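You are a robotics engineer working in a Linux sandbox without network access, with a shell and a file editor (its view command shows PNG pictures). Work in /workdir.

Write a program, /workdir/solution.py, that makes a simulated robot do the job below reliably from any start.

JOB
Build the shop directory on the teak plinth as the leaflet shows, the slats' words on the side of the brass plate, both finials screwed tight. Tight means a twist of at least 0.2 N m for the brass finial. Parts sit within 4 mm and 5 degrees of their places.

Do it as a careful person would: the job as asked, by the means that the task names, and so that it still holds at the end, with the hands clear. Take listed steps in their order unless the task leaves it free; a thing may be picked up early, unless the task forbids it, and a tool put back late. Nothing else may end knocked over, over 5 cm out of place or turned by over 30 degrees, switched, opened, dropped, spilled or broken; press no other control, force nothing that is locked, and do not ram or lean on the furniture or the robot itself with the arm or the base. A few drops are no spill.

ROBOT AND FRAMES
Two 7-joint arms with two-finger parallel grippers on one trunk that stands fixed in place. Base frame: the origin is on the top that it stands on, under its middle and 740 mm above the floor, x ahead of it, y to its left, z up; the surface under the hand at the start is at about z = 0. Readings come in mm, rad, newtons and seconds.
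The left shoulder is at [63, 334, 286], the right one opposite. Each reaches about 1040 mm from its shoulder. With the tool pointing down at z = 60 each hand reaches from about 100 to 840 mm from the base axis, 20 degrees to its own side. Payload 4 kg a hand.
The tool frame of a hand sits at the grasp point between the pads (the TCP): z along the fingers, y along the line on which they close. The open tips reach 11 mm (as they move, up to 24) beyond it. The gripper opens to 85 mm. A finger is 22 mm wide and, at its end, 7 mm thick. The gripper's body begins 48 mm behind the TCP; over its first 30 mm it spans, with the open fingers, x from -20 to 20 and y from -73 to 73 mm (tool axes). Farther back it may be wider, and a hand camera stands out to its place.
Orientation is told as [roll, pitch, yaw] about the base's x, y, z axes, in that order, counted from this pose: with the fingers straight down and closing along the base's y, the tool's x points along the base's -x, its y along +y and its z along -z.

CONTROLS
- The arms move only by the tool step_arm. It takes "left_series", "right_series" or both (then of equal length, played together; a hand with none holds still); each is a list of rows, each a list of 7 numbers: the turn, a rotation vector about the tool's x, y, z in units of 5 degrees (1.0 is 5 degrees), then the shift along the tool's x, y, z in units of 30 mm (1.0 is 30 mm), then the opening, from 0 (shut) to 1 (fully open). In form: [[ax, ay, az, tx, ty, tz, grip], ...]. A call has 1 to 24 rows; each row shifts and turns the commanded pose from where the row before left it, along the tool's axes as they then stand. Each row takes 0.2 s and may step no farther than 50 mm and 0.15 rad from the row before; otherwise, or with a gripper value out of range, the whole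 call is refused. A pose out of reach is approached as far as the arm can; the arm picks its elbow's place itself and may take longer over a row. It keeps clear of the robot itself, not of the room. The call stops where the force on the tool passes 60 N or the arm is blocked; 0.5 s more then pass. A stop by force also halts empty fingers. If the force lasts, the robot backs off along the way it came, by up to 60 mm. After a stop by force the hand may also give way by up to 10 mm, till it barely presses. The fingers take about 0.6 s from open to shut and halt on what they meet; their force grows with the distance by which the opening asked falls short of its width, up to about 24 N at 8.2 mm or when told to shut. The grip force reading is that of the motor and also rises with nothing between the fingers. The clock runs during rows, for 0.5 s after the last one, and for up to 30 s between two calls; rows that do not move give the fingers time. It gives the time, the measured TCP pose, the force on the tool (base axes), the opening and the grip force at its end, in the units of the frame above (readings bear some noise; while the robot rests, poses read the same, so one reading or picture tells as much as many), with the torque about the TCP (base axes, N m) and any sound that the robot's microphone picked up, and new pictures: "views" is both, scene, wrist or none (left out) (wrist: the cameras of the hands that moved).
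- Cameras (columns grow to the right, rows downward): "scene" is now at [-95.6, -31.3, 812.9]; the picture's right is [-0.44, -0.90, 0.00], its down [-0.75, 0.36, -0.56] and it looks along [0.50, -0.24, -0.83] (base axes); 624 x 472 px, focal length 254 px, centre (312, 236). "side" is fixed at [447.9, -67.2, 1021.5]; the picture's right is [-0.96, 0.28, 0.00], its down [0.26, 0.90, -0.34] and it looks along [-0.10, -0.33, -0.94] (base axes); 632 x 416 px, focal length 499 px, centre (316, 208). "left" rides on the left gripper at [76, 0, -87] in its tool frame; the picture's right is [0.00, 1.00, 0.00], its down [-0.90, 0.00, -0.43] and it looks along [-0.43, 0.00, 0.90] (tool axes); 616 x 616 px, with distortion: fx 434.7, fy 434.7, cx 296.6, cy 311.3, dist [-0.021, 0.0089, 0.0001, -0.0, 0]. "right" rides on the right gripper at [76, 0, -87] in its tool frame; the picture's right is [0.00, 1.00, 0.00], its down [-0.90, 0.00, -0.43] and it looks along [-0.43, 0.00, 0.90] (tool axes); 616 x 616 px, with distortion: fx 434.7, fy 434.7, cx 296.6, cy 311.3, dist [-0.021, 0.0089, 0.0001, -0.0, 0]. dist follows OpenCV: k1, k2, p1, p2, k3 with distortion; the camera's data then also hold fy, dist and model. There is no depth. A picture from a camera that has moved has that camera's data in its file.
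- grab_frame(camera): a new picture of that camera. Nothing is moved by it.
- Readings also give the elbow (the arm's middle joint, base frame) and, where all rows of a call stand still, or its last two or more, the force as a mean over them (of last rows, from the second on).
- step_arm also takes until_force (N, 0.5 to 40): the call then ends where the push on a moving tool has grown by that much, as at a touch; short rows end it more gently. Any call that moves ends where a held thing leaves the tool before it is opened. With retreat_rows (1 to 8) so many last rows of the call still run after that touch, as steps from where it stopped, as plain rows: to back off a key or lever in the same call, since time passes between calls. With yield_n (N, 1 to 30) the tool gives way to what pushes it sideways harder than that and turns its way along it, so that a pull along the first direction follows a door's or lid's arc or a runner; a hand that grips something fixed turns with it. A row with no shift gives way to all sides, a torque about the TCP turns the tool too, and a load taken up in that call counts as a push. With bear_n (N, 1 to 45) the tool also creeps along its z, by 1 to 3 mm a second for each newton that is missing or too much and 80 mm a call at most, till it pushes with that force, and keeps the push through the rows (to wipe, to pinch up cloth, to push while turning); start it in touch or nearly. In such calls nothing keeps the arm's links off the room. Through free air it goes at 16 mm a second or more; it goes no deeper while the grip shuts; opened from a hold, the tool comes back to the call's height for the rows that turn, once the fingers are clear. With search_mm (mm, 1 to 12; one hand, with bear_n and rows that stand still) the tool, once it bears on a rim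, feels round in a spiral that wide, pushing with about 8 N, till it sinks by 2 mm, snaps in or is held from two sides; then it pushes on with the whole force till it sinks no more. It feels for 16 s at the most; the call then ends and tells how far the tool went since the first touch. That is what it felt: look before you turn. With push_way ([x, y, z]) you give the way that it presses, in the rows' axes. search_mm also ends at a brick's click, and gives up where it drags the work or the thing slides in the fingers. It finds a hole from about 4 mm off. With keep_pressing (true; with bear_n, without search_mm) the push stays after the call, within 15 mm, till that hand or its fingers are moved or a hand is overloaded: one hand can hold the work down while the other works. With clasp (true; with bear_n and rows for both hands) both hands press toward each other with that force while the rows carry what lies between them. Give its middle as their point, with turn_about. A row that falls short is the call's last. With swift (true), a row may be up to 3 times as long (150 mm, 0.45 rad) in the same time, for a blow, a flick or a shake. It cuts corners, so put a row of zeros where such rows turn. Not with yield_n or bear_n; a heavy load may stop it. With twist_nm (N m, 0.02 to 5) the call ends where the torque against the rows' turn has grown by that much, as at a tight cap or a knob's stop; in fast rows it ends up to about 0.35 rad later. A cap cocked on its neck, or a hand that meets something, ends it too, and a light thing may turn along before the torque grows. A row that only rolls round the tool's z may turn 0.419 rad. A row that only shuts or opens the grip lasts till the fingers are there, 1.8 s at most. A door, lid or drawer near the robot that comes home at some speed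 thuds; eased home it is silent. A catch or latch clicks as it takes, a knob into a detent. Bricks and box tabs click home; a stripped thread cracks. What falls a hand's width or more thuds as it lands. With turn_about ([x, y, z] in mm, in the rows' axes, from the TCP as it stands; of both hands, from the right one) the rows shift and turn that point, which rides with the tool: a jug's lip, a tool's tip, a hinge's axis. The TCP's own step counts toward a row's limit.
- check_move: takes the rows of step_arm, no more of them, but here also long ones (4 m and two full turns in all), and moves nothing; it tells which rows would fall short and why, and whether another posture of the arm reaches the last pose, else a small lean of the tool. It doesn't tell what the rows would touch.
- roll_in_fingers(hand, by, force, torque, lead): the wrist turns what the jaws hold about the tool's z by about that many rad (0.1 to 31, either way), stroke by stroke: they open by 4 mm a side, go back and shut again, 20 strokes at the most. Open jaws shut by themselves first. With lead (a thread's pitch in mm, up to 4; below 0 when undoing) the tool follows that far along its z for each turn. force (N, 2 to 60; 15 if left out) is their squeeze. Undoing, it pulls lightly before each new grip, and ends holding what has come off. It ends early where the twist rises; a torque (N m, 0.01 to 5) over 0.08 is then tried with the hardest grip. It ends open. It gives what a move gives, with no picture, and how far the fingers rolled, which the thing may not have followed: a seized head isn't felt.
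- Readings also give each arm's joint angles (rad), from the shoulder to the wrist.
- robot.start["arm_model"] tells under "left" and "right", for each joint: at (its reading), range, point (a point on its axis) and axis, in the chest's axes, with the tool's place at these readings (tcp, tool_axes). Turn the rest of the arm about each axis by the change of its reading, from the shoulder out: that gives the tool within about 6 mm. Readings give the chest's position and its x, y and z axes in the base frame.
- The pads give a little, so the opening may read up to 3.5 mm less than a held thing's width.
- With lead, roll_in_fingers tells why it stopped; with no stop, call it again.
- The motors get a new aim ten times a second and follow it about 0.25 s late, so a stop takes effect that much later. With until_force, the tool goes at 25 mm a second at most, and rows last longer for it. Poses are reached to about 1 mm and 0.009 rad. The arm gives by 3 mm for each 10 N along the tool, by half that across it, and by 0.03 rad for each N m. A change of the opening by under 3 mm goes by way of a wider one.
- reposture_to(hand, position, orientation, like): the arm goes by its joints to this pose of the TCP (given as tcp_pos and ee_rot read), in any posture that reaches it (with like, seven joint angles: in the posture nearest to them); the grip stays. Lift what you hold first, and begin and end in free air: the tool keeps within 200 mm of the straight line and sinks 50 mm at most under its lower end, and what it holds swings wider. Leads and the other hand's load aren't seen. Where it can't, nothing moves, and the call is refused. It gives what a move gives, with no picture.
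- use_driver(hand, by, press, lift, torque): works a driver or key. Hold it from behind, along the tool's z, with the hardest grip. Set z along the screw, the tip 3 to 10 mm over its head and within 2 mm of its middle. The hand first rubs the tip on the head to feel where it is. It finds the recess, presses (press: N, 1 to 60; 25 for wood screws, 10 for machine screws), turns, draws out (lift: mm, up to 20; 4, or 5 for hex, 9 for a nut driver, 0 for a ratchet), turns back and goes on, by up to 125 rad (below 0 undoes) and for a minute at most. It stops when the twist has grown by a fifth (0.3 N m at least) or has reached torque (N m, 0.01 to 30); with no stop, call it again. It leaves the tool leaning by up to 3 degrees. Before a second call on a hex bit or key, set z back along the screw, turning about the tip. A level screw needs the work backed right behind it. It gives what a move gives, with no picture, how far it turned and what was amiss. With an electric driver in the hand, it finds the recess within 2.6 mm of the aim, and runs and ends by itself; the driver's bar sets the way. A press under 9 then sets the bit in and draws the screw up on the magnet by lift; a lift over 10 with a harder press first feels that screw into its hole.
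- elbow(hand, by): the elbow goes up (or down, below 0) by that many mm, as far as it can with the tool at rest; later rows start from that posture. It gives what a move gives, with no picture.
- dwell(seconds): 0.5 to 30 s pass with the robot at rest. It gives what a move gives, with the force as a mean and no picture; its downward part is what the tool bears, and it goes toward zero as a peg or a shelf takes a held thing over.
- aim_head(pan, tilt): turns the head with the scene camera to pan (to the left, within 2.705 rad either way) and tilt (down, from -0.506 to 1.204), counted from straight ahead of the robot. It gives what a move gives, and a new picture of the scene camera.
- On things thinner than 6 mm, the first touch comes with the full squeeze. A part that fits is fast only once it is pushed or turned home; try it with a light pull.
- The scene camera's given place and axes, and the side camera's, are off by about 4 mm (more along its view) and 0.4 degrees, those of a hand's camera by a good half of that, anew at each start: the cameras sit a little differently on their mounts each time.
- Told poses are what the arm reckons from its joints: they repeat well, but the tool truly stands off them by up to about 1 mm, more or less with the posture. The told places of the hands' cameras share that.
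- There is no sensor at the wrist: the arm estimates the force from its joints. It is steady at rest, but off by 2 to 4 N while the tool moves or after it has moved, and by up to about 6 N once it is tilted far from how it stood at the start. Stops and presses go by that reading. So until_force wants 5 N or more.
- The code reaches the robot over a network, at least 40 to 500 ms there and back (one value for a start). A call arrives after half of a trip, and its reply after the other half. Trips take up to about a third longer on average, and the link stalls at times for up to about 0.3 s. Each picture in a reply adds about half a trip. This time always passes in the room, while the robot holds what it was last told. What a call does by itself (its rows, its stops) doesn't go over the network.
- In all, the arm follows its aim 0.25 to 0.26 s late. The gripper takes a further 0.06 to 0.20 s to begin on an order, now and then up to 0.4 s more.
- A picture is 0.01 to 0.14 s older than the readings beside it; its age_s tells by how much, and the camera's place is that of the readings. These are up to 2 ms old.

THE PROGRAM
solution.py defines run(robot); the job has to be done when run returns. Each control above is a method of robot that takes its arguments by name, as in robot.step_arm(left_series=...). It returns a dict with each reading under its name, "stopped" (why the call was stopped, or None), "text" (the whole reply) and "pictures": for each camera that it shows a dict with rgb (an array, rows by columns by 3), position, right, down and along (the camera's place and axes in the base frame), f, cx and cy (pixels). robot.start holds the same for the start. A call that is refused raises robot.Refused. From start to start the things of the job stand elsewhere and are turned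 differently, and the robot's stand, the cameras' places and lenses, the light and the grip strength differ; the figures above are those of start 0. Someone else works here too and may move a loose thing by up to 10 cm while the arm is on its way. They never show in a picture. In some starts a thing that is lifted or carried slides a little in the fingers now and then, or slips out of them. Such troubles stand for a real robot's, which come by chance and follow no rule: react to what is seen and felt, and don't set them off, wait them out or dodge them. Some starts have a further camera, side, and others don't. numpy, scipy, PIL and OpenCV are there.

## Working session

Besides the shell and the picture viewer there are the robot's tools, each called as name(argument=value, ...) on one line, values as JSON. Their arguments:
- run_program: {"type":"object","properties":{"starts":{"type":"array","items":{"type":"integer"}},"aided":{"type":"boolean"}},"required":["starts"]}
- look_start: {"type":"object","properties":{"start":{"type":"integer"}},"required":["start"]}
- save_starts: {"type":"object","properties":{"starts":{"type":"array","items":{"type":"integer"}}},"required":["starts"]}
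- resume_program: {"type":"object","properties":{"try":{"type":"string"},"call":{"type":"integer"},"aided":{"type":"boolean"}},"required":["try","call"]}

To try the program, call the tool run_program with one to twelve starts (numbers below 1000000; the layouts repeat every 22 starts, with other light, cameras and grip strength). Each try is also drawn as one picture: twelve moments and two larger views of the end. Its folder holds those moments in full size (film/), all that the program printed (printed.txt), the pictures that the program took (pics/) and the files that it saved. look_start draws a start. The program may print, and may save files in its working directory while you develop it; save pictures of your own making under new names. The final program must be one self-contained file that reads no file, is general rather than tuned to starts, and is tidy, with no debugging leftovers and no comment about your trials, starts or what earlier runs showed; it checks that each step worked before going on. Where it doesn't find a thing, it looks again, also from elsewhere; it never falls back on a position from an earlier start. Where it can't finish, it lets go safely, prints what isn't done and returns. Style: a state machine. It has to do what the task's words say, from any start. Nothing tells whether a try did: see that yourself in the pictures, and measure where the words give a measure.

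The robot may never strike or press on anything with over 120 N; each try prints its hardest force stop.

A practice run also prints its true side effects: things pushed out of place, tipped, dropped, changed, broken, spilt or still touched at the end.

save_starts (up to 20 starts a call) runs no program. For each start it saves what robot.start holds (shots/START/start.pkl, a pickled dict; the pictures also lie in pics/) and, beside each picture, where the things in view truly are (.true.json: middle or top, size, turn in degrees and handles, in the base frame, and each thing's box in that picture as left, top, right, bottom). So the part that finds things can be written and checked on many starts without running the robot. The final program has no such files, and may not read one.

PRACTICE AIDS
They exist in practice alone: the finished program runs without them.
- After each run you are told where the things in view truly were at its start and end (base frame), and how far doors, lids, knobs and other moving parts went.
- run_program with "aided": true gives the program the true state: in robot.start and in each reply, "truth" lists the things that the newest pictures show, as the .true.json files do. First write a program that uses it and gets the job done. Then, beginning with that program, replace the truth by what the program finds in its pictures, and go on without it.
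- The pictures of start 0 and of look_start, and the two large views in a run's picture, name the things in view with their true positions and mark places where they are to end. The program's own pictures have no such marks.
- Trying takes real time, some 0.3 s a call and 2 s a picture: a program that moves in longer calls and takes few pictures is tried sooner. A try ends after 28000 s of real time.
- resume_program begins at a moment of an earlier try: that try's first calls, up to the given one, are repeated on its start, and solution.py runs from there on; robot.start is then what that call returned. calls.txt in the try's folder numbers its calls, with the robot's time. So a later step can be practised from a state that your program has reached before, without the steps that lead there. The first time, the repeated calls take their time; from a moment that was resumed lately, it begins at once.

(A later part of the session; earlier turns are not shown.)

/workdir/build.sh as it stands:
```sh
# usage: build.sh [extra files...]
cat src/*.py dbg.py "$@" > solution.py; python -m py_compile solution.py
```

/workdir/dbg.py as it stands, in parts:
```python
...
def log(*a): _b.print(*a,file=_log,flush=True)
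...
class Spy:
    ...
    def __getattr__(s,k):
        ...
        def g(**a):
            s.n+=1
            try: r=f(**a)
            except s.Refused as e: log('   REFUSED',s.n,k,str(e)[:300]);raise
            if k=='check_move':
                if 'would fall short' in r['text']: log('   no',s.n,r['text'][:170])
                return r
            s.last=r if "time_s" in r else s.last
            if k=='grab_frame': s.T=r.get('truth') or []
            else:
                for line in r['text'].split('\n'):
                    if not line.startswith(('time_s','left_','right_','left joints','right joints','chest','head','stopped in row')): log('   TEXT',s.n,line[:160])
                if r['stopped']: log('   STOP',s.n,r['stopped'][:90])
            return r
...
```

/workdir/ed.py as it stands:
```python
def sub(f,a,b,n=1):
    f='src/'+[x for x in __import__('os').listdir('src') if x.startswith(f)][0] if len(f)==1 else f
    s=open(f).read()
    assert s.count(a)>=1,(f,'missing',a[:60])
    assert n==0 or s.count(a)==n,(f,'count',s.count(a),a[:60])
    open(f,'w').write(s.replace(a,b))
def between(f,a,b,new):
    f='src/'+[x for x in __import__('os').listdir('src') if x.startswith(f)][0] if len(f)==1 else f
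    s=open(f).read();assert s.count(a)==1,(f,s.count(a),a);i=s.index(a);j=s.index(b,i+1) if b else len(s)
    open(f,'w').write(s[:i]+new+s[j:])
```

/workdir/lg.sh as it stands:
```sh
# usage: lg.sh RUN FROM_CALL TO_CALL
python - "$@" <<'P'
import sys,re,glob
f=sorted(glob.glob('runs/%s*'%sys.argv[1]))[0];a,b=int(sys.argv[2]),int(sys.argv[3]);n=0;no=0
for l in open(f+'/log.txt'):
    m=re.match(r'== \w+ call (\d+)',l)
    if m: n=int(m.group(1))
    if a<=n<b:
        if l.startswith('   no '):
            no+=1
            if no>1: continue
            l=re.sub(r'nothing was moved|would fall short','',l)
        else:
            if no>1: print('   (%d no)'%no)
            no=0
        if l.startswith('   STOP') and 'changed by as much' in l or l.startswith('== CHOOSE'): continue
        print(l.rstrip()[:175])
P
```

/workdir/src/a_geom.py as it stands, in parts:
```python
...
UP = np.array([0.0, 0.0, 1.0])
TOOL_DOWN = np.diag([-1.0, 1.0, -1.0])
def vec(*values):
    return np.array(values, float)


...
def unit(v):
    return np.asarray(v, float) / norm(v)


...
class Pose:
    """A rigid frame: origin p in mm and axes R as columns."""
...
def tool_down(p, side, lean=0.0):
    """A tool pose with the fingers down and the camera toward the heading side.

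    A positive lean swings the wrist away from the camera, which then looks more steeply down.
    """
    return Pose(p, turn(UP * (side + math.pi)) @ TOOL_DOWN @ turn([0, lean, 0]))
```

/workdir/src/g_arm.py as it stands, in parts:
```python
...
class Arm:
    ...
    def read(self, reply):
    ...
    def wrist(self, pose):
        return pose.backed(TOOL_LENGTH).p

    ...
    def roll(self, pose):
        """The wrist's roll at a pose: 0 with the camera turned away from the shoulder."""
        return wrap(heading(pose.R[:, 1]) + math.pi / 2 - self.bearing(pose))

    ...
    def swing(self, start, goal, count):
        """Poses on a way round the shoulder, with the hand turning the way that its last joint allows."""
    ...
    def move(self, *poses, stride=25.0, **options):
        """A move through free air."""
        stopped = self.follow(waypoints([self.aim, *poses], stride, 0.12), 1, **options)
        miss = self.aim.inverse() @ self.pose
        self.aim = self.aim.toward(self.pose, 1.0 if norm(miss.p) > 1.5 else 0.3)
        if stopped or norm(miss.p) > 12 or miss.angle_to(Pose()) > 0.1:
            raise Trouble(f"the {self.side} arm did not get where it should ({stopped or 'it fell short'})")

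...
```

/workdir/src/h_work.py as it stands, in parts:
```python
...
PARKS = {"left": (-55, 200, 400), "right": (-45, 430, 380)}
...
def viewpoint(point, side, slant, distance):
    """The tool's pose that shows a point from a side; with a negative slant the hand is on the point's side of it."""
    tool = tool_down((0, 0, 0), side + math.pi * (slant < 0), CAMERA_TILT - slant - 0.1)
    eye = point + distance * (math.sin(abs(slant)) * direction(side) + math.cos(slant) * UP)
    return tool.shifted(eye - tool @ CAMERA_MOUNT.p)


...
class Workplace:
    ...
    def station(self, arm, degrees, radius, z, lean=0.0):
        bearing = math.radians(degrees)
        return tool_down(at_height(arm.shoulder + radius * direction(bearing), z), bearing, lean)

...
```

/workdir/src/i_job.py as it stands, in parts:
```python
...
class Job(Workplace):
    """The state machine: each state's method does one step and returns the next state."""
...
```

run_program(starts=[0,1,2,4,9,13], aided=true)

```text
start 0: the program ran to its end; ended at 182 s after 134 calls; force stops 0; side effects: none; picture: runs/019_start0/film.png
truly, at the start (base frame, mm): teak plinth middle [333.0, -377.0, 20.0], turned -39.0 degrees; top rail middle [400.0, -630.0, 7.0], turned -25.0 degrees; grooved post middle [605.0, -411.0, 112.0], turned -43.0 degrees; grooved post middle [664.0, -465.0, 112.0], turned -43.0 degrees; name slat middle [112.0, -148.0, 21.0], turned -43.0 degrees; name slat middle [55.0, -210.0, 21.0], turned -43.0 degrees; name slat middle [198.0, -56.0, 21.0], turned -43.0 degrees; name slat middle [141.0, -117.0, 21.0], turned -43.0 degrees; name slat middle [83.0, -179.0, 21.0], turned -43.0 degrees; name slat middle [169.0, -87.0, 21.0], turned -43.0 degrees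; brass finial middle [483.0, -588.0, 12.0], turned -13.0 degrees; brass finial middle [639.0, -593.0, 12.0], turned -47.0 degrees; directory leaflet middle [648.0, -187.0, 133.0], turned -43.0 degrees; post holder middle [634.0, -438.0, 16.0], turned -43.0 degrees
truly, at the end (base frame, mm): teak plinth middle [333.0, -377.0, 20.0], turned -39.0 degrees; top rail middle [400.0, -630.0, 7.0], turned -25.0 degrees; grooved post middle [273.0, -326.0, 115.0], turned -39.0 degrees; grooved post middle [395.0, -427.0, 115.0], turned 141.0 degrees; name slat middle [112.0, -148.0, 21.0], turned -43.0 degrees; name slat middle [55.0, -210.0, 21.0], turned -43.0 degrees; name slat middle [198.0, -56.0, 21.0], turned -43.0 degrees; name slat middle [141.0, -117.0, 21.0], turned -43.0 degrees; name slat middle [83.0, -179.0, 21.0], turned -43.0 degrees; name slat middle [169.0, -87.0, 21.0], turned -43.0 degrees; brass finial middle [483.0, -588.0, 12.0], turned -13.0 degrees; brass finial middle [639.0, -593.0, 12.0], turned -47.0 degrees; reflective tape roll middle [269.0, 241.0, 13.0], turned -45.0 degrees; slat holder middle [126.0, -133.0, 9.0], turned -43.0 degrees
116 Trouble: the left arm did not get where it should (stopped in row 10 (left hand): the arm was blocked; the commanded pose is now the measured one).
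118 Trouble: the left arm did not get where it should (stopped in row 3 (left hand): the arm was blocked (upper arm on something outside); the commanded pose is now the measured one).
120 Trouble: the left arm did not get where it should (stopped in row 3 (left hand): the arm was blocked (upper arm on something outside); the commanded pose is now the measured one).
122 Trouble: the left arm did not get where it should (stopped in row 3 (left hand): the arm was blocked (upper arm on something outside); the commanded pose is now the measured one).
124 Trouble: the left arm did not get where it should (stopped in row 3 (left hand): the arm was blocked (upper arm on something outside); the commanded pose is now the measured one).
126 Trouble: the left arm did not get where it should (stopped in row 3 (left hand): the arm was blocked (upper arm on something outside); the commanded pose is now the measured one).
128 Trouble: the left arm did not get where it should (stopped in row 3 (left hand): the arm was blocked (upper arm on something outside); the commanded pose is now the measured one).
130 Trouble: the left arm did not get where it should (stopped in row 3 (left hand): the arm was blocked (upper arm on something outside); the commanded pose is now the measured one).
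132 Trouble: the left arm did not get where it should (stopped in row 3 (left hand): the arm was blocked (upper arm on something outside); the commanded pose is now the measured one).
134 Trouble while leaving: the left arm did not get where it should (stopped in row 3 (left hand): the arm was blocked (upper arm on something outside); the commanded pose is now the measured one).
134 Not done: blue slat, yellow slat, green slat, white slat, red slat, black slat, top rail, first finial, second finial.

start 1: the program ran to its end; ended at 397 s after 223 calls; force stops 3, the hardest at 97 N; side effects: none; picture: runs/019_start1/film.png
truly, at the start (base frame, mm): teak plinth middle [134.0, -537.0, 20.0], turned -80.0 degrees; top rail middle [3.0, -676.0, 7.0], turned -86.0 degrees; grooved post middle [232.0, -792.0, 112.0], turned -63.0 degrees; grooved post middle [268.0, -864.0, 112.0], turned -63.0 degrees; name slat middle [36.0, -180.0, 21.0], turned -104.0 degrees; name slat middle [-46.0, -160.0, 21.0], turned -104.0 degrees; name slat middle [158.0, -210.0, 21.0], turned -104.0 degrees; name slat middle [77.0, -190.0, 21.0], turned -104.0 degrees; name slat middle [-5.0, -170.0, 21.0], turned -104.0 degrees; name slat middle [117.0, -200.0, 21.0], turned -104.0 degrees; brass finial middle [115.0, -727.0, 12.0], turned -124.0 degrees; brass finial middle [93.0, -818.0, 12.0], turned -101.0 degrees; directory leaflet middle [378.0, -506.0, 133.0], turned -84.0 degrees; reflective tape roll middle [510.0, -20.0, 13.0], turned -90.0 degrees
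truly, at the end (base frame, mm): teak plinth middle [134.0, -537.0, 20.0], turned -80.0 degrees; top rail middle [3.0, -676.0, 7.0], turned -86.0 degrees; grooved post middle [233.0, -792.0, 112.0], turned -62.0 degrees; grooved post middle [268.0, -864.0, 112.0], turned -63.0 degrees; name slat middle [36.0, -180.0, 21.0], turned -104.0 degrees; name slat middle [-46.0, -160.0, 21.0], turned -104.0 degrees; name slat middle [158.0, -210.0, 21.0], turned -104.0 degrees; name slat middle [77.0, -190.0, 21.0], turned -104.0 degrees; name slat middle [-5.0, -170.0, 21.0], turned -104.0 degrees; name slat middle [117.0, -200.0, 21.0], turned -104.0 degrees; brass finial middle [115.0, -727.0, 12.0], turned -124.0 degrees; brass finial middle [93.0, -818.0, 12.0], turned -101.0 degrees; directory leaflet middle [447.0, -455.0, 133.0], turned -73.0 degrees; touch-up tin middle [145.0, 170.0, 8.0], turned -90.0 degrees; fixings packet middle [35.0, 170.0, 8.0], turned -82.0 degrees; post holder middle [250.0, -828.0, 16.0], turned -63.0 degrees
truly, parts that move: mailer right inner wall turns from 90 (shut) to 0 (open) degrees: 0 at the start, 0 to 0 on the way, 0 at the end
39 Trouble: no hand can get at the first post.
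59 Trouble: the right arm did not get where it should (stopped in row 3 (right hand): the force on the tool passed its limit at 80 N (the readings are from after the stop); the commanded pose is now the measured one).
79 Trouble: the right arm did not get where it should (stopped in row 14 (right hand): the force on the tool passed its limit at 97 N (the readings are from after the stop); the commanded pose is now the measured one).
100 Trouble: the first post is no longer where it was.
141 Trouble: the fingers met something on their way to the first post.
165 Trouble: the fingers met something on their way to the first post.
187 Trouble: the first post is no longer where it was.
202 Trouble: no hand can get at the first post.
221 Trouble: the right arm did not get where it should (stopped in row 16 (right hand): the force on the tool passed its limit at 60 N (the readings are from after the stop); the commanded pose is now the measured one).
223 Not done: first post, second post, blue slat, yellow slat, green slat, white slat, red slat, black slat, top rail, first finial, second finial.

start 2: the program ran to its end; ended at 176 s after 123 calls; force stops 0; side effects: none; picture: runs/019_start2/film.png
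truly, at the start (base frame, mm): teak plinth middle [321.0, -377.0, 20.0], turned -26.0 degrees; top rail middle [458.0, -694.0, 7.0], turned -28.0 degrees; grooved post middle [643.0, -520.0, 112.0], turned -45.0 degrees; grooved post middle [700.0, -577.0, 112.0], turned -45.0 degrees; name slat middle [135.0, -92.0, 21.0], turned -50.0 degrees; name slat middle [71.0, -146.0, 21.0], turned -50.0 degrees; name slat middle [232.0, -10.0, 21.0], turned -50.0 degrees; name slat middle [167.0, -65.0, 21.0], turned -50.0 degrees; name slat middle [103.0, -119.0, 21.0], turned -50.0 degrees; name slat middle [200.0, -37.0, 21.0], turned -50.0 degrees; brass finial middle [503.0, -531.0, 12.0], turned -78.0 degrees; brass finial middle [541.0, -463.0, 12.0], turned -19.0 degrees; directory leaflet middle [595.0, -248.0, 133.0], turned -44.0 degrees; post holder middle [672.0, -549.0, 16.0], turned -45.0 degrees; slat holder middle [151.0, -78.0, 9.0], turned -50.0 degrees
truly, at the end (base frame, mm): teak plinth middle [321.0, -377.0, 20.0], turned -26.0 degrees; top rail middle [458.0, -694.0, 7.0], turned -28.0 degrees; grooved post middle [250.0, -342.0, 115.0], turned -25.0 degrees; grooved post middle [700.0, -577.0, 112.0], turned -44.0 degrees; name slat middle [135.0, -92.0, 21.0], turned -50.0 degrees; name slat middle [71.0, -146.0, 21.0], turned -50.0 degrees; name slat middle [232.0, -10.0, 21.0], turned -50.0 degrees; name slat middle [167.0, -65.0, 21.0], turned -50.0 degrees; name slat middle [103.0, -119.0, 21.0], turned -50.0 degrees; name slat middle [200.0, -37.0, 21.0], turned -50.0 degrees; brass finial middle [503.0, -531.0, 12.0], turned -78.0 degrees; brass finial middle [541.0, -463.0, 12.0], turned -19.0 degrees; slat holder middle [151.0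, -78.0, 9.0], turned -50.0 degrees; directory leaflet middle [595.0, -248.0, 133.0], turned -44.0 degrees
76 Trouble: the left arm did not get where it should (stopped in row 12 (left hand): the arm was blocked (upper arm on something outside); the commanded pose is now the measured one).
78 Trouble: the left arm did not get where it should (stopped in row 3 (left hand): the arm was blocked; the commanded pose is now the measured one).
95 Trouble: the left arm did not get where it should (stopped in row 11 (left hand): the arm was blocked (upper arm on something outside); the commanded pose is now the measured one).
97 Trouble: the left arm did not get where it should (stopped in row 3 (left hand): the arm was blocked; the commanded pose is now the measured one).
99 Trouble: the left arm did not get where it should (stopped in row 3 (left hand): the arm was blocked (upper arm on something outside); the commanded pose is now the measured one).
101 Trouble: the left arm did not get where it should (stopped in row 3 (left hand): the arm was blocked; the commanded pose is now the measured one).
103 Trouble: the left arm did not get where it should (stopped in row 3 (left hand): the arm was blocked; the commanded pose is now the measured one).
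105 Trouble: the left arm did not get where it should (stopped in row 3 (left hand): the arm was blocked; the commanded pose is now the measured one).
121 Trouble: the left arm did not get where it should (stopped in row 11 (left hand): the arm was blocked (upper arm on something outside); the commanded pose is now the measured one).
123 Trouble while leaving: the left arm did not get where it should (stopped in row 3 (left hand): the arm was blocked; the commanded pose is now the measured one).
123 Not done: first post, second post, blue slat, yellow slat, green slat, white slat, red slat, black slat, top rail, first finial, second finial.

start 4: the program ran to its end; ended at 1088 s after 1226 calls; force stops 0; side effects: none; picture: runs/019_start4/film.png
truly, at the start (base frame, mm): teak plinth middle [370.0, -356.0, 20.0], turned -28.0 degrees; top rail middle [325.0, -618.0, 7.0], turned -42.0 degrees; grooved post middle [602.0, -539.0, 112.0], turned -27.0 degrees; grooved post middle [673.0, -576.0, 112.0], turned -27.0 degrees; name slat middle [154.0, -131.0, 21.0], turned -81.0 degrees; name slat middle [71.0, -145.0, 21.0], turned -81.0 degrees; name slat middle [278.0, -110.0, 21.0], turned -81.0 degrees; name slat middle [196.0, -124.0, 21.0], turned -81.0 degrees; name slat middle [113.0, -138.0, 21.0], turned -81.0 degrees; name slat middle [237.0, -117.0, 21.0], turned -81.0 degrees; brass finial middle [505.0, -500.0, 12.0], turned -54.0 degrees; brass finial middle [470.0, -543.0, 12.0], turned -17.0 degrees; directory leaflet middle [628.0, -174.0, 133.0], turned -47.0 degrees; post holder middle [637.0, -557.0, 16.0], turned -27.0 degrees
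truly, at the end (base frame, mm): teak plinth middle [370.0, -356.0, 20.0], turned -28.0 degrees; top rail middle [325.0, -618.0, 7.0], turned -42.0 degrees; grooved post middle [300.0, -319.0, 115.0], turned -28.0 degrees; grooved post middle [440.0, -393.0, 115.0], turned 152.0 degrees; name slat middle [276.0, 85.0, 13.0], turned -45.0 degrees; name slat middle [71.0, -145.0, 21.0], turned -81.0 degrees; name slat middle [278.0, -111.0, 21.0], turned -81.0 degrees; name slat middle [195.0, -124.0, 21.0], turned -81.0 degrees; name slat middle [112.0, -138.0, 21.0], turned -81.0 degrees; name slat middle [236.0, -117.0, 21.0], turned -81.0 degrees; brass finial middle [505.0, -500.0, 12.0], turned -54.0 degrees; brass finial middle [470.0, -543.0, 12.0], turned -17.0 degrees; reflective tape roll middle [233.0, 276.0, 13.0], turned -45.0 degrees
329 Trouble: no hand can get at the blue slat.
451 Trouble: no hand can get at the blue slat.
573 Trouble: no hand can get at the blue slat.
695 Trouble: no hand can get at the blue slat.
817 Trouble: no hand can get at the blue slat.
939 Trouble: no hand can get at the blue slat.
1061 Trouble: no hand can get at the blue slat.
1183 Trouble: no hand can get at the blue slat.
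1226 Not done: blue slat, yellow slat, green slat, white slat, red slat, black slat, top rail, first finial, second finial.

start 9: the program ran to its end; ended at 822 s after 506 calls; force stops 0; side effects: dr holder on the floor; picture: runs/019_start9/film.png
truly, at the start (base frame, mm): teak plinth middle [315.0, -363.0, 20.0], turned -16.0 degrees; top rail middle [509.0, -632.0, 7.0], turned -32.0 degrees; grooved post middle [604.0, -456.0, 112.0], turned -73.0 degrees; grooved post middle [628.0, -532.0, 112.0], turned -73.0 degrees; name slat middle [163.0, -67.0, 21.0], turned -39.0 degrees; name slat middle [110.0, -132.0, 21.0], turned -39.0 degrees; name slat middle [243.0, 30.0, 21.0], turned -39.0 degrees; name slat middle [190.0, -35.0, 21.0], turned -39.0 degrees; name slat middle [137.0, -100.0, 21.0], turned -39.0 degrees; name slat middle [217.0, -2.0, 21.0], turned -39.0 degrees; brass finial middle [363.0, -567.0, 12.0], turned -39.0 degrees; brass finial middle [600.0, -616.0, 12.0], turned -38.0 degrees; directory leaflet middle [498.0, -162.0, 133.0], turned -40.0 degrees; post holder middle [616.0, -494.0, 16.0], turned -73.0 degrees
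truly, at the end (base frame, mm): teak plinth middle [315.0, -363.0, 20.0], turned -16.0 degrees; top rail middle [508.0, -639.0, 7.0], turned -32.0 degrees; grooved post middle [240.0, -341.0, 115.0], turned -16.0 degrees; grooved post middle [391.0, -384.0, 115.0], turned 164.0 degrees; name slat middle [316.0, -363.0, 52.0], turned -16.0 degrees; name slat middle [110.0, -132.0, 21.0], turned -39.0 degrees; name slat middle [243.0, 31.0, 21.0], turned -39.0 degrees; name slat middle [190.0, -34.0, 21.0], turned -39.0 degrees; name slat middle [137.0, -99.0, 21.0], turned -39.0 degrees; name slat middle [217.0, -2.0, 21.0], turned -39.0 degrees; brass finial middle [364.0, -567.0, 12.0], turned -38.0 degrees; brass finial middle [600.0, -616.0, 12.0], turned -38.0 degrees; reflective tape roll middle [269.0, 240.0, 13.0], turned -45.0 degrees; slat holder middle [177.0, -50.0, 9.0], turned -39.0 degrees
69 Trouble: no hand can get at the first post.
82 Trouble: the right arm did not get where it should (it fell short).
85 Trouble: the right arm did not get where it should (it fell short).
189 Trouble: the first post slipped out of the fingers.
341 Trouble: the second post slipped out of the fingers.
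488 Trouble: the left arm did not get where it should (stopped in row 13 (left hand): the arm was blocked; the commanded pose is now the measured one).
490 Trouble: the left arm did not get where it should (stopped in row 3 (left hand): the arm was blocked (upper arm on something outside); the commanded pose is now the measured one).
492 Trouble: the left arm did not get where it should (stopped in row 3 (left hand): the arm was blocked (upper arm on something outside); the commanded pose is now the measured one).
494 Trouble: the left arm did not get where it should (stopped in row 3 (left hand): the arm was blocked (upper arm on something outside); the commanded pose is now the measured one).
496 Trouble: the left arm did not get where it should (stopped in row 3 (left hand): the arm was blocked (upper arm on something outside); the commanded pose is now the measured one).
498 Trouble: the left arm did not get where it should (stopped in row 3 (left hand): the arm was blocked (upper arm on something outside); the commanded pose is now the measured one).
500 Trouble: the left arm did not get where it should (stopped in row 3 (left hand): the arm was blocked (upper arm on something outside); the commanded pose is now the measured one).
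502 Trouble: the left arm did not get where it should (stopped in row 4 (left hand): the arm was blocked (upper arm on something outside); the commanded pose is now the measured one).
504 Trouble: the left arm did not get where it should (stopped in row 2 (left hand): the arm was blocked (upper arm on something outside); the commanded pose is now the measured one).
506 Trouble while leaving: the left arm did not get where it should (stopped in row 2 (left hand): the arm was blocked (upper arm on something outside); the commanded pose is now the measured one).
506 Not done: yellow slat, green slat, white slat, red slat, black slat, top rail, first finial, second finial.

start 13: the program ran to its end; ended at 973 s after 580 calls; force stops 0; side effects: dr rail is still touched; picture: runs/019_start13/film.png
truly, at the start (base frame, mm): teak plinth middle [359.0, -393.0, 20.0], turned -38.0 degrees; top rail middle [476.0, -646.0, 7.0], turned -34.0 degrees; grooved post middle [643.0, -514.0, 112.0], turned -30.0 degrees; grooved post middle [712.0, -554.0, 112.0], turned -30.0 degrees; name slat middle [171.0, -95.0, 21.0], turned -12.0 degrees; name slat middle [153.0, -177.0, 21.0], turned -12.0 degrees; name slat middle [197.0, 28.0, 21.0], turned -12.0 degrees; name slat middle [180.0, -54.0, 21.0], turned -12.0 degrees; name slat middle [162.0, -136.0, 21.0], turned -12.0 degrees; name slat middle [189.0, -13.0, 21.0], turned -12.0 degrees; brass finial middle [545.0, -555.0, 12.0], turned -18.0 degrees; brass finial middle [620.0, -623.0, 12.0], turned -33.0 degrees; directory leaflet middle [607.0, -194.0, 133.0], turned -41.0 degrees
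truly, at the end (base frame, mm): teak plinth middle [359.0, -393.0, 20.0], turned -38.0 degrees; top rail middle [360.0, -635.0, 367.0], turned -45.0 degrees; grooved post middle [297.0, -344.0, 115.0], turned -38.0 degrees; grooved post middle [422.0, -441.0, 115.0], turned 142.0 degrees; name slat middle [360.0, -393.0, 52.0], turned -38.0 degrees; name slat middle [359.0, -393.0, 78.0], turned -38.0 degrees; name slat middle [359.0, -393.0, 104.0], turned -38.0 degrees; name slat middle [359.0, -393.0, 130.0], turned -38.0 degrees; name slat middle [359.0, -393.0, 156.0], turned -38.0 degrees; name slat middle [359.0, -393.0, 182.0], turned -38.0 degrees; brass finial middle [545.0, -555.0, 12.0], turned -18.0 degrees; brass finial middle [620.0, -623.0, 12.0], turned -33.0 degrees; reflective tape roll middle [269.0, 241.0, 13.0], turned -45.0 degrees
281 Trouble: the white slat does not go into the grooves.
566 Trouble: the top rail does not go over the studs.
567 Trouble: there is no room to put the top rail down.
568 Trouble: there is no room to put the top rail down.
569 Trouble: there is no room to put the top rail down.
570 Trouble: there is no room to put the top rail down.
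571 Trouble: there is no room to put the top rail down.
572 Trouble: there is no room to put the top rail down.
573 Trouble: there is no room to put the top rail down.
574 Trouble: there is no room to put the top rail down.
575 Trouble while leaving: there is no room to put the top rail down.
580 Not done: top rail, first finial, second finial.
```

```bash
cd /workdir
sh lg.sh 019_start0 100 120 | cut -c1-200; sh lg.sh 019_start2 58 80 | cut -c1-200; sh lg.sh 019_start9 470 491| cut -c1-200
```

```text
== LOCATE call 105 t=153 cpu=14 blue slat
   view 24 call 110 left [ 152.  -105.7  149. ] lean26 roll109
   view 25 call 114 left [ 123.6 -133.5  152.4] lean8 roll-45
  fit blue slat [ 111.4 -149.5   21. ] y-42.7 t0.0 +z like 0.96 from [ 112.9 -148.8   21. ] y-42.5 t0.0 +z TRUE name slat d[-0.6 -1.5  0. ] y-43.0 t0
== PLAN call 114 t=169 cpu=14 blue slat
   TEXT 116 the left upper arm leant on something, up to 18 N
   TEXT 116 stops so far: 1
   STOP 116 stopped in row 10 (left hand): the arm was blocked; the commanded pose is now the measured
## 116 Trouble: the left arm did not get where it should (stopped in row 10 (left hand): the arm was blocked; the commanded pose is now the measured one).
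== RECOVER call 116 t=172 cpu=14 blue slat
== FIND_PLINTH call 116 t=172 cpu=14 blue slat
   TEXT 118 the left upper arm leant on something, up to 61 N
   TEXT 118 hardest press of base, trunk or arm so far: 57 N
   TEXT 118 stops so far: 2
   STOP 118 stopped in row 3 (left hand): the arm was blocked (upper arm on something outside); the co
## 118 Trouble: the left arm did not get where it should (stopped in row 3 (left hand): the arm was blocked (upper arm on something outside); the commanded pose is now the mea
== RECOVER call 118 t=173 cpu=14 blue slat
== FIND_PLINTH call 118 t=173 cpu=14 blue slat
   TEXT 120 the left upper arm leant on something, up to 64 N
   TEXT 120 hardest press of base, trunk or arm so far: 58 N
   TEXT 120 stops so far: 3
   STOP 120 stopped in row 3 (left hand): the arm was blocked (upper arm on something outside); the co
## 120 Trouble: the left arm did not get where it should (stopped in row 3 (left hand): the arm was blocked (upper arm on something outside); the commanded pose is now the mea
== LOCATE call 69 t=98 cpu=12 first post
   view 17 call 74 left [ 258.1 -317.8  259.6] lean6 roll-37
   TEXT 76 the left upper arm leant on something, up to 25 N
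   TEXT 76 stops so far: 1
   STOP 76 stopped in row 12 (left hand): the arm was blocked (upper arm on something outside); the c
## 76 Trouble: the left arm did not get where it should (stopped in row 12 (left hand): the arm was blocked (upper arm on something outside); the commanded pose is now the mea
== RECOVER call 76 t=110 cpu=12 first post
== FIND_PLINTH call 76 t=110 cpu=12 first post
   TEXT 78 the left upper arm leant on something, up to 16 N
   TEXT 78 stops so far: 2
   STOP 78 stopped in row 3 (left hand): the arm was blocked; the commanded pose is now the measured
## 78 Trouble: the left arm did not get where it should (stopped in row 3 (left hand): the arm was blocked; the commanded pose is now the measured one).
== RECOVER call 78 t=111 cpu=12 first post
== FIND_PLINTH call 78 t=111 cpu=12 first post
   TEXT 80 the left upper arm leant on something, up to 6 N
   TEXT 80 stops so far: 2
   TEXT 81 stops so far: 2
   TEXT 83 stops so far: 2
   view 18 call 84 right [ 292.2 -439.4  234.4] lean9 roll-80
   TEXT 86 stops so far: 2
   TEXT 87 stops so far: 2
   view 19 call 88 right [ 328.6 -307.5  234.1] lean9 roll69
  fit plinth [ 321.8 -376.4   19.5] y-25.5 t0.0 +z like 0.54 from [ 321.6 -376.9   19.5] y-25.7 t0.0 +z TRUE teak plinth d[ 0.8  0.6 -0.5] y-26.0 t0
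== LOCATE call 470 t=776 cpu=46 blue slat
   view 89 call 474 right [ 299.5 -417.9  180.6] lean26 roll-60
   view 90 call 477 right [ 295.7 -359.8  183.6] lean8 roll-0
  fit blue slat [ 319.3 -364.    52. ] y-16.1 t0.0 +z like 0.92 from [ 314.7 -361.8   51.7] y-15.9 t0.0 +z TRUE name slat d[ 3.3 -1.   0. ] y-16.0 t0
## 477 The blue slat is in place.
== LOCATE call 477 t=787 cpu=46 yellow slat
   view 91 call 482 left [170.5 -57.7 190.2] lean26 roll107
   view 92 call 486 left [ 123.5 -124.1  152.8] lean9 roll-68
  fit yellow slat [ 109.4 -132.4   21. ] y-39.3 t0.0 +z like 0.93 from [ 108.1 -134.5   21. ] y-39.4 t0.0 +z TRUE name slat d[-0.6 -0.4  0. ] y-39.0 t0
== PLAN call 486 t=804 cpu=47 yellow slat
   TEXT 488 the left upper arm leant on something, up to 43 N
   TEXT 488 hardest press of base, trunk or arm so far: 31 N
   TEXT 488 stops so far: 1
   STOP 488 stopped in row 13 (left hand): the arm was blocked; the commanded pose is now the measured
## 488 Trouble: the left arm did not get where it should (stopped in row 13 (left hand): the arm was blocked; the commanded pose is now the measured one).
== RECOVER call 488 t=808 cpu=47 yellow slat
== FIND_PLINTH call 488 t=808 cpu=47 yellow slat
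   TEXT 490 the left upper arm leant on something, up to 62 N
   TEXT 490 hardest press of base, trunk or arm so far: 57 N
   TEXT 490 stops so far: 2
   STOP 490 stopped in row 3 (left hand): the arm was blocked (upper arm on something outside); the co
## 490 Trouble: the left arm did not get where it should (stopped in row 3 (left hand): the arm was blocked (upper arm on something outside); the commanded pose is now the mea
== RECOVER call 490 t=810 cpu=47 yellow slat
== FIND_PLINTH call 490 t=810 cpu=47 yellow slat
   TEXT 492 the left upper arm leant on something, up to 53 N
   TEXT 492 hardest press of base, trunk or arm so far: 57 N
   TEXT 492 stops so far: 3
   STOP 492 stopped in row 3 (left hand): the arm was blocked (upper arm on something outside); the co
## 492 Trouble: the left arm did not get where it should (stopped in row 3 (left hand): the arm was blocked (upper arm on something outside); the commanded pose is now the mea
```

View /workdir/runs/019_start0/film.png

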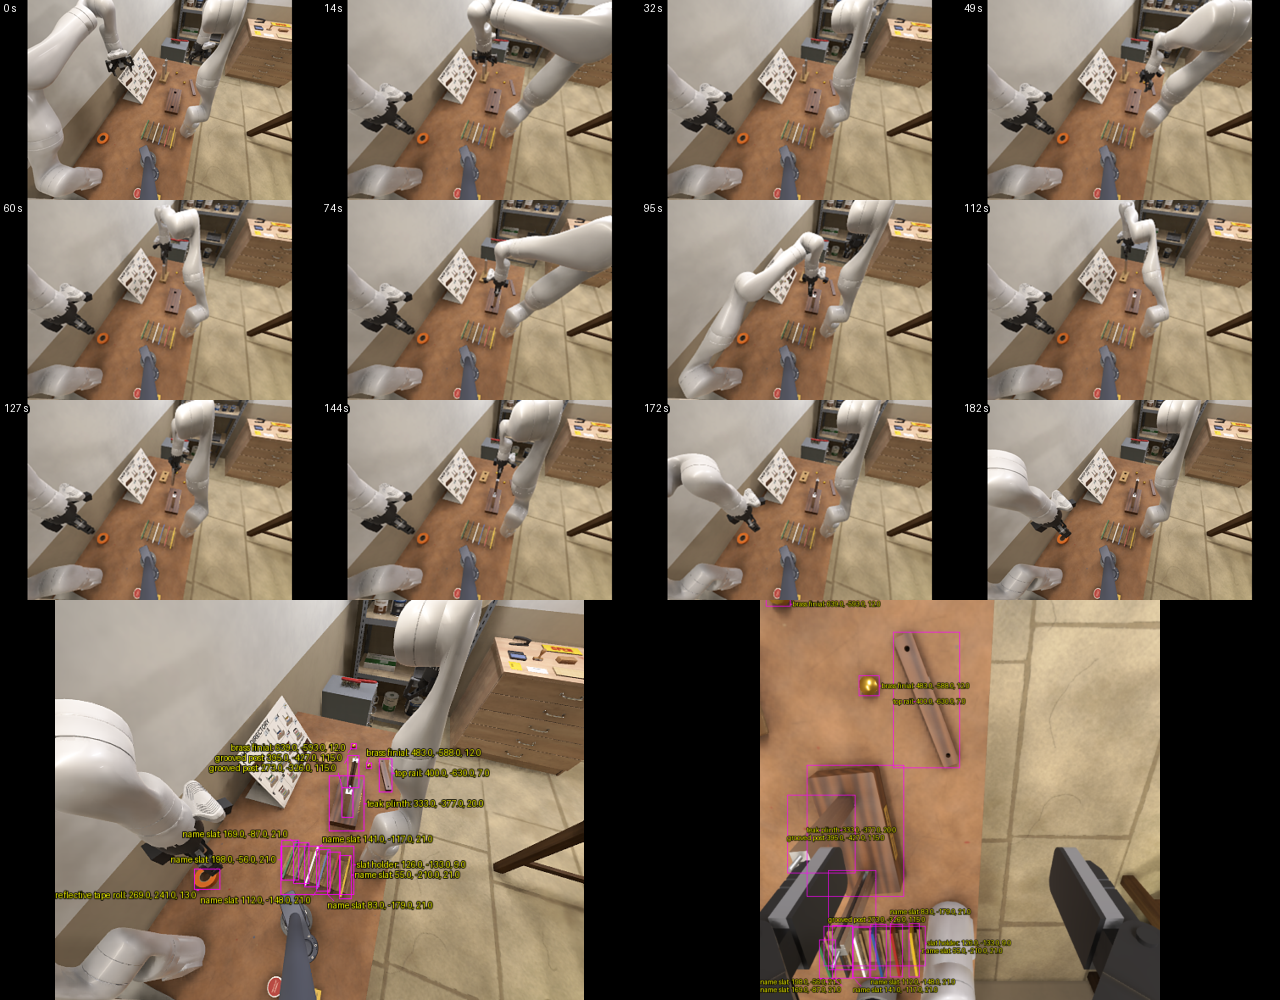

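```bash
cd /workdir && python - <<'E'
from ed import *
sub('dbg.py',"""'chest','head','stopped in row'))""","""'chest','head','stopped in row','stops so far','hardest'))""")
sub('dbg.py',"""                if r['stopped']: log(""","""                for arm in JOB.arms:
                    if arm.side+'_series' in a or a.get('hand')==arm.side:
                        e=np.array(r[arm.side+'_elbow']);P=Pose(r[arm.side+'_tcp_pos'],Rotation.from_euler('xyz',r[arm.side+'_ee_rot']).as_matrix()@TOOL_DOWN)
                        w=unit(arm.wrist(P)-arm.shoulder);n=unit(np.cross(UP,w));d=e-arm.shoulder
                        log('   el',s.n,k[:4],arm.side,'tcp',np.round(P.p),'roll%.0f'%math.degrees(arm.roll(P)),'elbow',np.round(e),'swivel %.0f'%math.degrees(math.atan2(d@n,d@np.cross(w,n))),np.round(np.degrees(r[arm.side+'_joint angles'])))
                if r['stopped']: log(""")
sub('lg.sh',"if l.startswith('   STOP')","if l.startswith('   el ') and len(sys.argv)<5: continue\n        if l.startswith('   STOP')")
E
cat > ex.py <<'E'

def run(robot):
    global SPY,JOB
    SPY=Spy(robot);JOB=job=Job(SPY);JOB.state=''
    log('== X call 0')
    L=job.left
    def slow(goal,n=4):
        ps=L.swing(L.aim,goal,4*n+1)
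        for k in range(n):
            try: L.move(*ps[4*k+1:4*k+5],stride=40)
            except Trouble as e: log(e);return
    def up(): L.read(SPY.elbow(hand='left',by=200));L.aim=L.pose
    job.right.move(*job.right.swing(job.right.aim,job.station(job.right,*PARKS['right']),9)[1:],stride=40)
    log('survey');slow(job.station(L,-65,340,450,0.6),2)
    log('park');slow(job.station(L,-55,200,400),2)
    log('up');up()
    log('view1');slow(viewpoint(vec(112,-148,34),math.radians(47),0.8,230))
    log('view2');slow(viewpoint(vec(112,-148,34),math.radians(-124),0.2,220))
    log('up');up()
    log('park');slow(job.station(L,-65,300,320))
    log('up');up()
    log('view1');slow(viewpoint(vec(112,-148,34),math.radians(47),0.8,230))
    log('up');up()
    log('park');slow(job.station(L,-65,300,320))
    log('up');up()
    log('view3');slow(tool_down((120,-140,150),math.radians(150)))
    log('park');slow(job.station(L,-65,300,320))
    log('END',SPY.last['time_s'])
E
sh build.sh ex.py
```

```text
(no output)
```

run_program(starts=[0])

```text
start 0: the program ran to its end; ended at 82 s after 38 calls; force stops 0; side effects: none; picture: runs/020_start0/film.png
truly, at the start (base frame, mm): teak plinth middle [333.0, -377.0, 20.0], turned -39.0 degrees; top rail middle [400.0, -630.0, 7.0], turned -25.0 degrees; grooved post middle [605.0, -411.0, 112.0], turned -43.0 degrees; grooved post middle [664.0, -465.0, 112.0], turned -43.0 degrees; name slat middle [112.0, -148.0, 21.0], turned -43.0 degrees; name slat middle [55.0, -210.0, 21.0], turned -43.0 degrees; name slat middle [198.0, -56.0, 21.0], turned -43.0 degrees; name slat middle [141.0, -117.0, 21.0], turned -43.0 degrees; name slat middle [83.0, -179.0, 21.0], turned -43.0 degrees; name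 slat middle [169.0, -87.0, 21.0], turned -43.0 degrees; brass finial middle [483.0, -588.0, 12.0], turned -13.0 degrees; brass finial middle [639.0, -593.0, 12.0], turned -47.0 degrees; directory leaflet middle [648.0, -187.0, 133.0], turned -43.0 degrees; post holder middle [634.0, -438.0, 16.0], turned -43.0 degrees
truly, at the end (base frame, mm): teak plinth middle [333.0, -377.0, 20.0], turned -39.0 degrees; top rail middle [400.0, -630.0, 7.0], turned -25.0 degrees; grooved post middle [605.0, -411.0, 112.0], turned -43.0 degrees; grooved post middle [664.0, -465.0, 112.0], turned -43.0 degrees; name slat middle [112.0, -148.0, 21.0], turned -43.0 degrees; name slat middle [55.0, -210.0, 21.0], turned -43.0 degrees; name slat middle [198.0, -56.0, 21.0], turned -43.0 degrees; name slat middle [141.0, -117.0, 21.0], turned -43.0 degrees; name slat middle [83.0, -179.0, 21.0], turned -43.0 degrees; name slat middle [169.0, -87.0, 21.0], turned -43.0 degrees; brass finial middle [483.0, -588.0, 12.0], turned -13.0 degrees; brass finial middle [639.0, -593.0, 12.0], turned -47.0 degrees; reflective tape roll middle [269.0, 241.0, 13.0], turned -45.0 degrees; slat holder middle [126.0, -133.0, 9.0], turned -43.0 degrees; touch-up tin middle [-124.0, 117.0, 8.0], turned -45.0 degrees
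```

```bash
cd /workdir; cut -c1-170 runs/020_start0/log.txt
```

```text
== X call 0
   el 1 step right tcp [ 362. -640.  380.] roll-0 elbow [ 144. -413.  690.] swivel 1 [-42.  16.   6.  74.  -1.  90.   2.]
survey
   el 2 step left tcp [222. -36. 410.] roll-68 elbow [ 95. 301. 704.] swivel 2 [ 46.   6.  -9.  84. -15.  84.  69.]
   el 3 step left tcp [207.  25. 450.] roll1 elbow [-56. 433. 677.] swivel -14 [ 39. -21. -12. 106. -13.  62.  15.]
park
   el 4 step left tcp [200.  97. 425.] roll0 elbow [-47. 416. 684.] swivel -12 [ 36. -19. -12. 102.  -7.  80.  11.]
   el 5 step left tcp [178. 170. 400.] roll-0 elbow [-34. 401. 690.] swivel -8 [ 34. -16. -12. 102.  -3.  94.   9.]
up
   TEXT 6 left hand out of reach, approached as far as the arm can: row 1
   el 6 elbo left tcp [178. 170. 400.] roll-0 elbow [-34. 401. 690.] swivel -9 [ 34. -16. -12. 102.  -3.  94.   9.]
view1
   el 7 step left tcp [168. 145. 337.] roll27 elbow [  5. 369. 701.] swivel -6 [ 30.  -9. -21. 109.  -5.  86. -20.]
   el 8 step left tcp [147.  90. 275.] roll54 elbow [ 71. 330. 707.] swivel 1 [ 32.   2. -26. 113. -10.  74. -50.]
   el 9 step left tcp [136.   1. 213.] roll82 elbow [143. 274. 695.] swivel 8 [ 38.  14. -26. 115. -16.  55. -75.]
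   el 10 step left tcp [ 152. -106.  150.] roll109 elbow [202. 201. 660.] swivel 12 [ 44.  28. -23. 114. -26.  34. -90.]
view2
   el 11 step left tcp [131. -37. 151.] roll71 elbow [194. 198. 662.] swivel 13 [ 46.  27. -26. 110.  -7.  50. -70.]
   el 12 step left tcp [164. -24. 151.] roll32 elbow [198. 189. 658.] swivel 16 [ 47.  28. -31. 107.  10.  56. -44.]
   el 13 step left tcp [176. -74. 151.] roll-7 elbow [211. 175. 647.] swivel 21 [ 47.  32. -39. 104.  24.  54. -15.]
   el 14 step left tcp [ 122. -132.  152.] roll-45 elbow [248. 155. 620.] swivel 32 [ 45.  38. -52. 101.  32.  50.  15.]
up
   TEXT 15 left hand out of reach, approached as far as the arm can: row 1
   el 15 elbo left tcp [ 122. -132.  152.] roll-45 elbow [149. 150. 656.] swivel 10 [ 65.  29. -18. 102.   4.  44.  40.]
park
   el 16 step left tcp [154. -88. 194.] roll-34 elbow [131. 201. 680.] swivel 7 [ 63.  21. -15. 105.   3.  50.  31.]
   el 17 step left tcp [176. -39. 236.] roll-23 elbow [110. 250. 696.] swivel 4 [ 62.  13. -11. 106.   1.  57.  21.]
   el 18 step left tcp [188.  12. 278.] roll-11 elbow [ 85. 297. 705.] swivel 1 [ 60.   6.  -9. 106.   1.  66.  11.]
   el 19 step left tcp [190.  61. 320.] roll1 elbow [ 61. 339. 707.] swivel 0 [ 57.  -1.  -7. 105.   0.  76.   1.]
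up
   TEXT 20 left hand out of reach, approached as far as the arm can: row 1
   el 20 elbo left tcp [190.  61. 320.] roll1 elbow [ 61. 338. 707.] swivel -0 [ 57.  -1.  -7. 105.   0.  76.   1.]
view1
   el 21 step left tcp [174.  67. 278.] roll27 elbow [ 81. 308. 706.] swivel 1 [ 57.   4.  -7. 109.  -3.  73. -25.]
   el 22 step left tcp [147.  39. 235.] roll54 elbow [104. 271. 700.] swivel 2 [ 58.  10.  -5. 111. -11.  67. -49.]
   el 23 step left tcp [131. -22. 192.] roll82 elbow [124. 225. 688.] swivel 1 [ 61.  17.  -1. 114. -23.  55. -67.]
   el 24 step left tcp [ 152. -105.  150.] roll109 elbow [152. 177. 667.] swivel 1 [ 61.  25.  -1. 114. -40.  39. -77.]
up
   TEXT 25 left hand out of reach, approached as far as the arm can: row 1
   el 25 elbo left tcp [ 152. -105.  150.] roll109 elbow [152. 177. 667.] swivel 1 [ 61.  25.  -1. 114. -40.  39. -77.]
park
   el 26 step left tcp [132. -23. 192.] roll82 elbow [126. 226. 688.] swivel 1 [ 60.  17.  -2. 114. -23.  55. -66.]
   el 27 step left tcp [148.  38. 234.] roll55 elbow [103. 270. 700.] swivel 1 [ 59.  10.  -4. 111. -10.  67. -49.]
   el 28 step left tcp [175.  66. 277.] roll27 elbow [ 81. 308. 706.] swivel 1 [ 57.   4.  -6. 109.  -3.  73. -26.]
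   el 29 step left tcp [190.  63. 320.] roll-0 elbow [ 61. 338. 707.] swivel -0 [ 56.  -1.  -8. 105.  -0.  76.   2.]
up
   TEXT 30 left hand out of reach, approached as far as the arm can: row 1
   el 30 elbo left tcp [190.  63. 319.] roll-0 elbow [ 61. 338. 707.] swivel -0 [ 56.  -1.  -8. 105.  -0.  76.   2.]
view3
   el 31 step left tcp [184.  12. 277.] roll-32 elbow [ 93. 289. 703.] swivel 2 [ 58.   7. -12. 105.   1.  68.  31.]
   el 32 step left tcp [171. -39. 234.] roll-63 elbow [119. 233. 691.] swivel 5 [ 62.  16. -15. 103.   5.  62.  59.]
   el 33 step left tcp [150. -90. 192.] roll-95 elbow [150. 176. 667.] swivel 11 [ 62.  25. -23.  99.  11.  58.  85.]
   el 34 step left tcp [ 120. -140.  150.] roll-127 elbow [171. 117. 632.] swivel 18 [ 64.  35. -29.  94.  20.  56. 110.]
park
   el 35 step left tcp [149. -90. 193.] roll-95 elbow [148. 176. 667.] swivel 11 [ 62.  25. -23.  99.  12.  58.  85.]
   el 36 step left tcp [170. -40. 235.] roll-64 elbow [120. 236. 692.] swivel 6 [ 61.  16. -16. 103.   5.  62.  59.]
   el 37 step left tcp [184.  11. 277.] roll-32 elbow [ 92. 288. 703.] swivel 2 [ 59.   7. -11. 105.   1.  68.  31.]
   el 38 step left tcp [190.  62. 320.] roll-0 elbow [ 61. 338. 707.] swivel -0 [ 56.  -1.  -7. 105.  -1.  76.   2.]
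END 81.8
```

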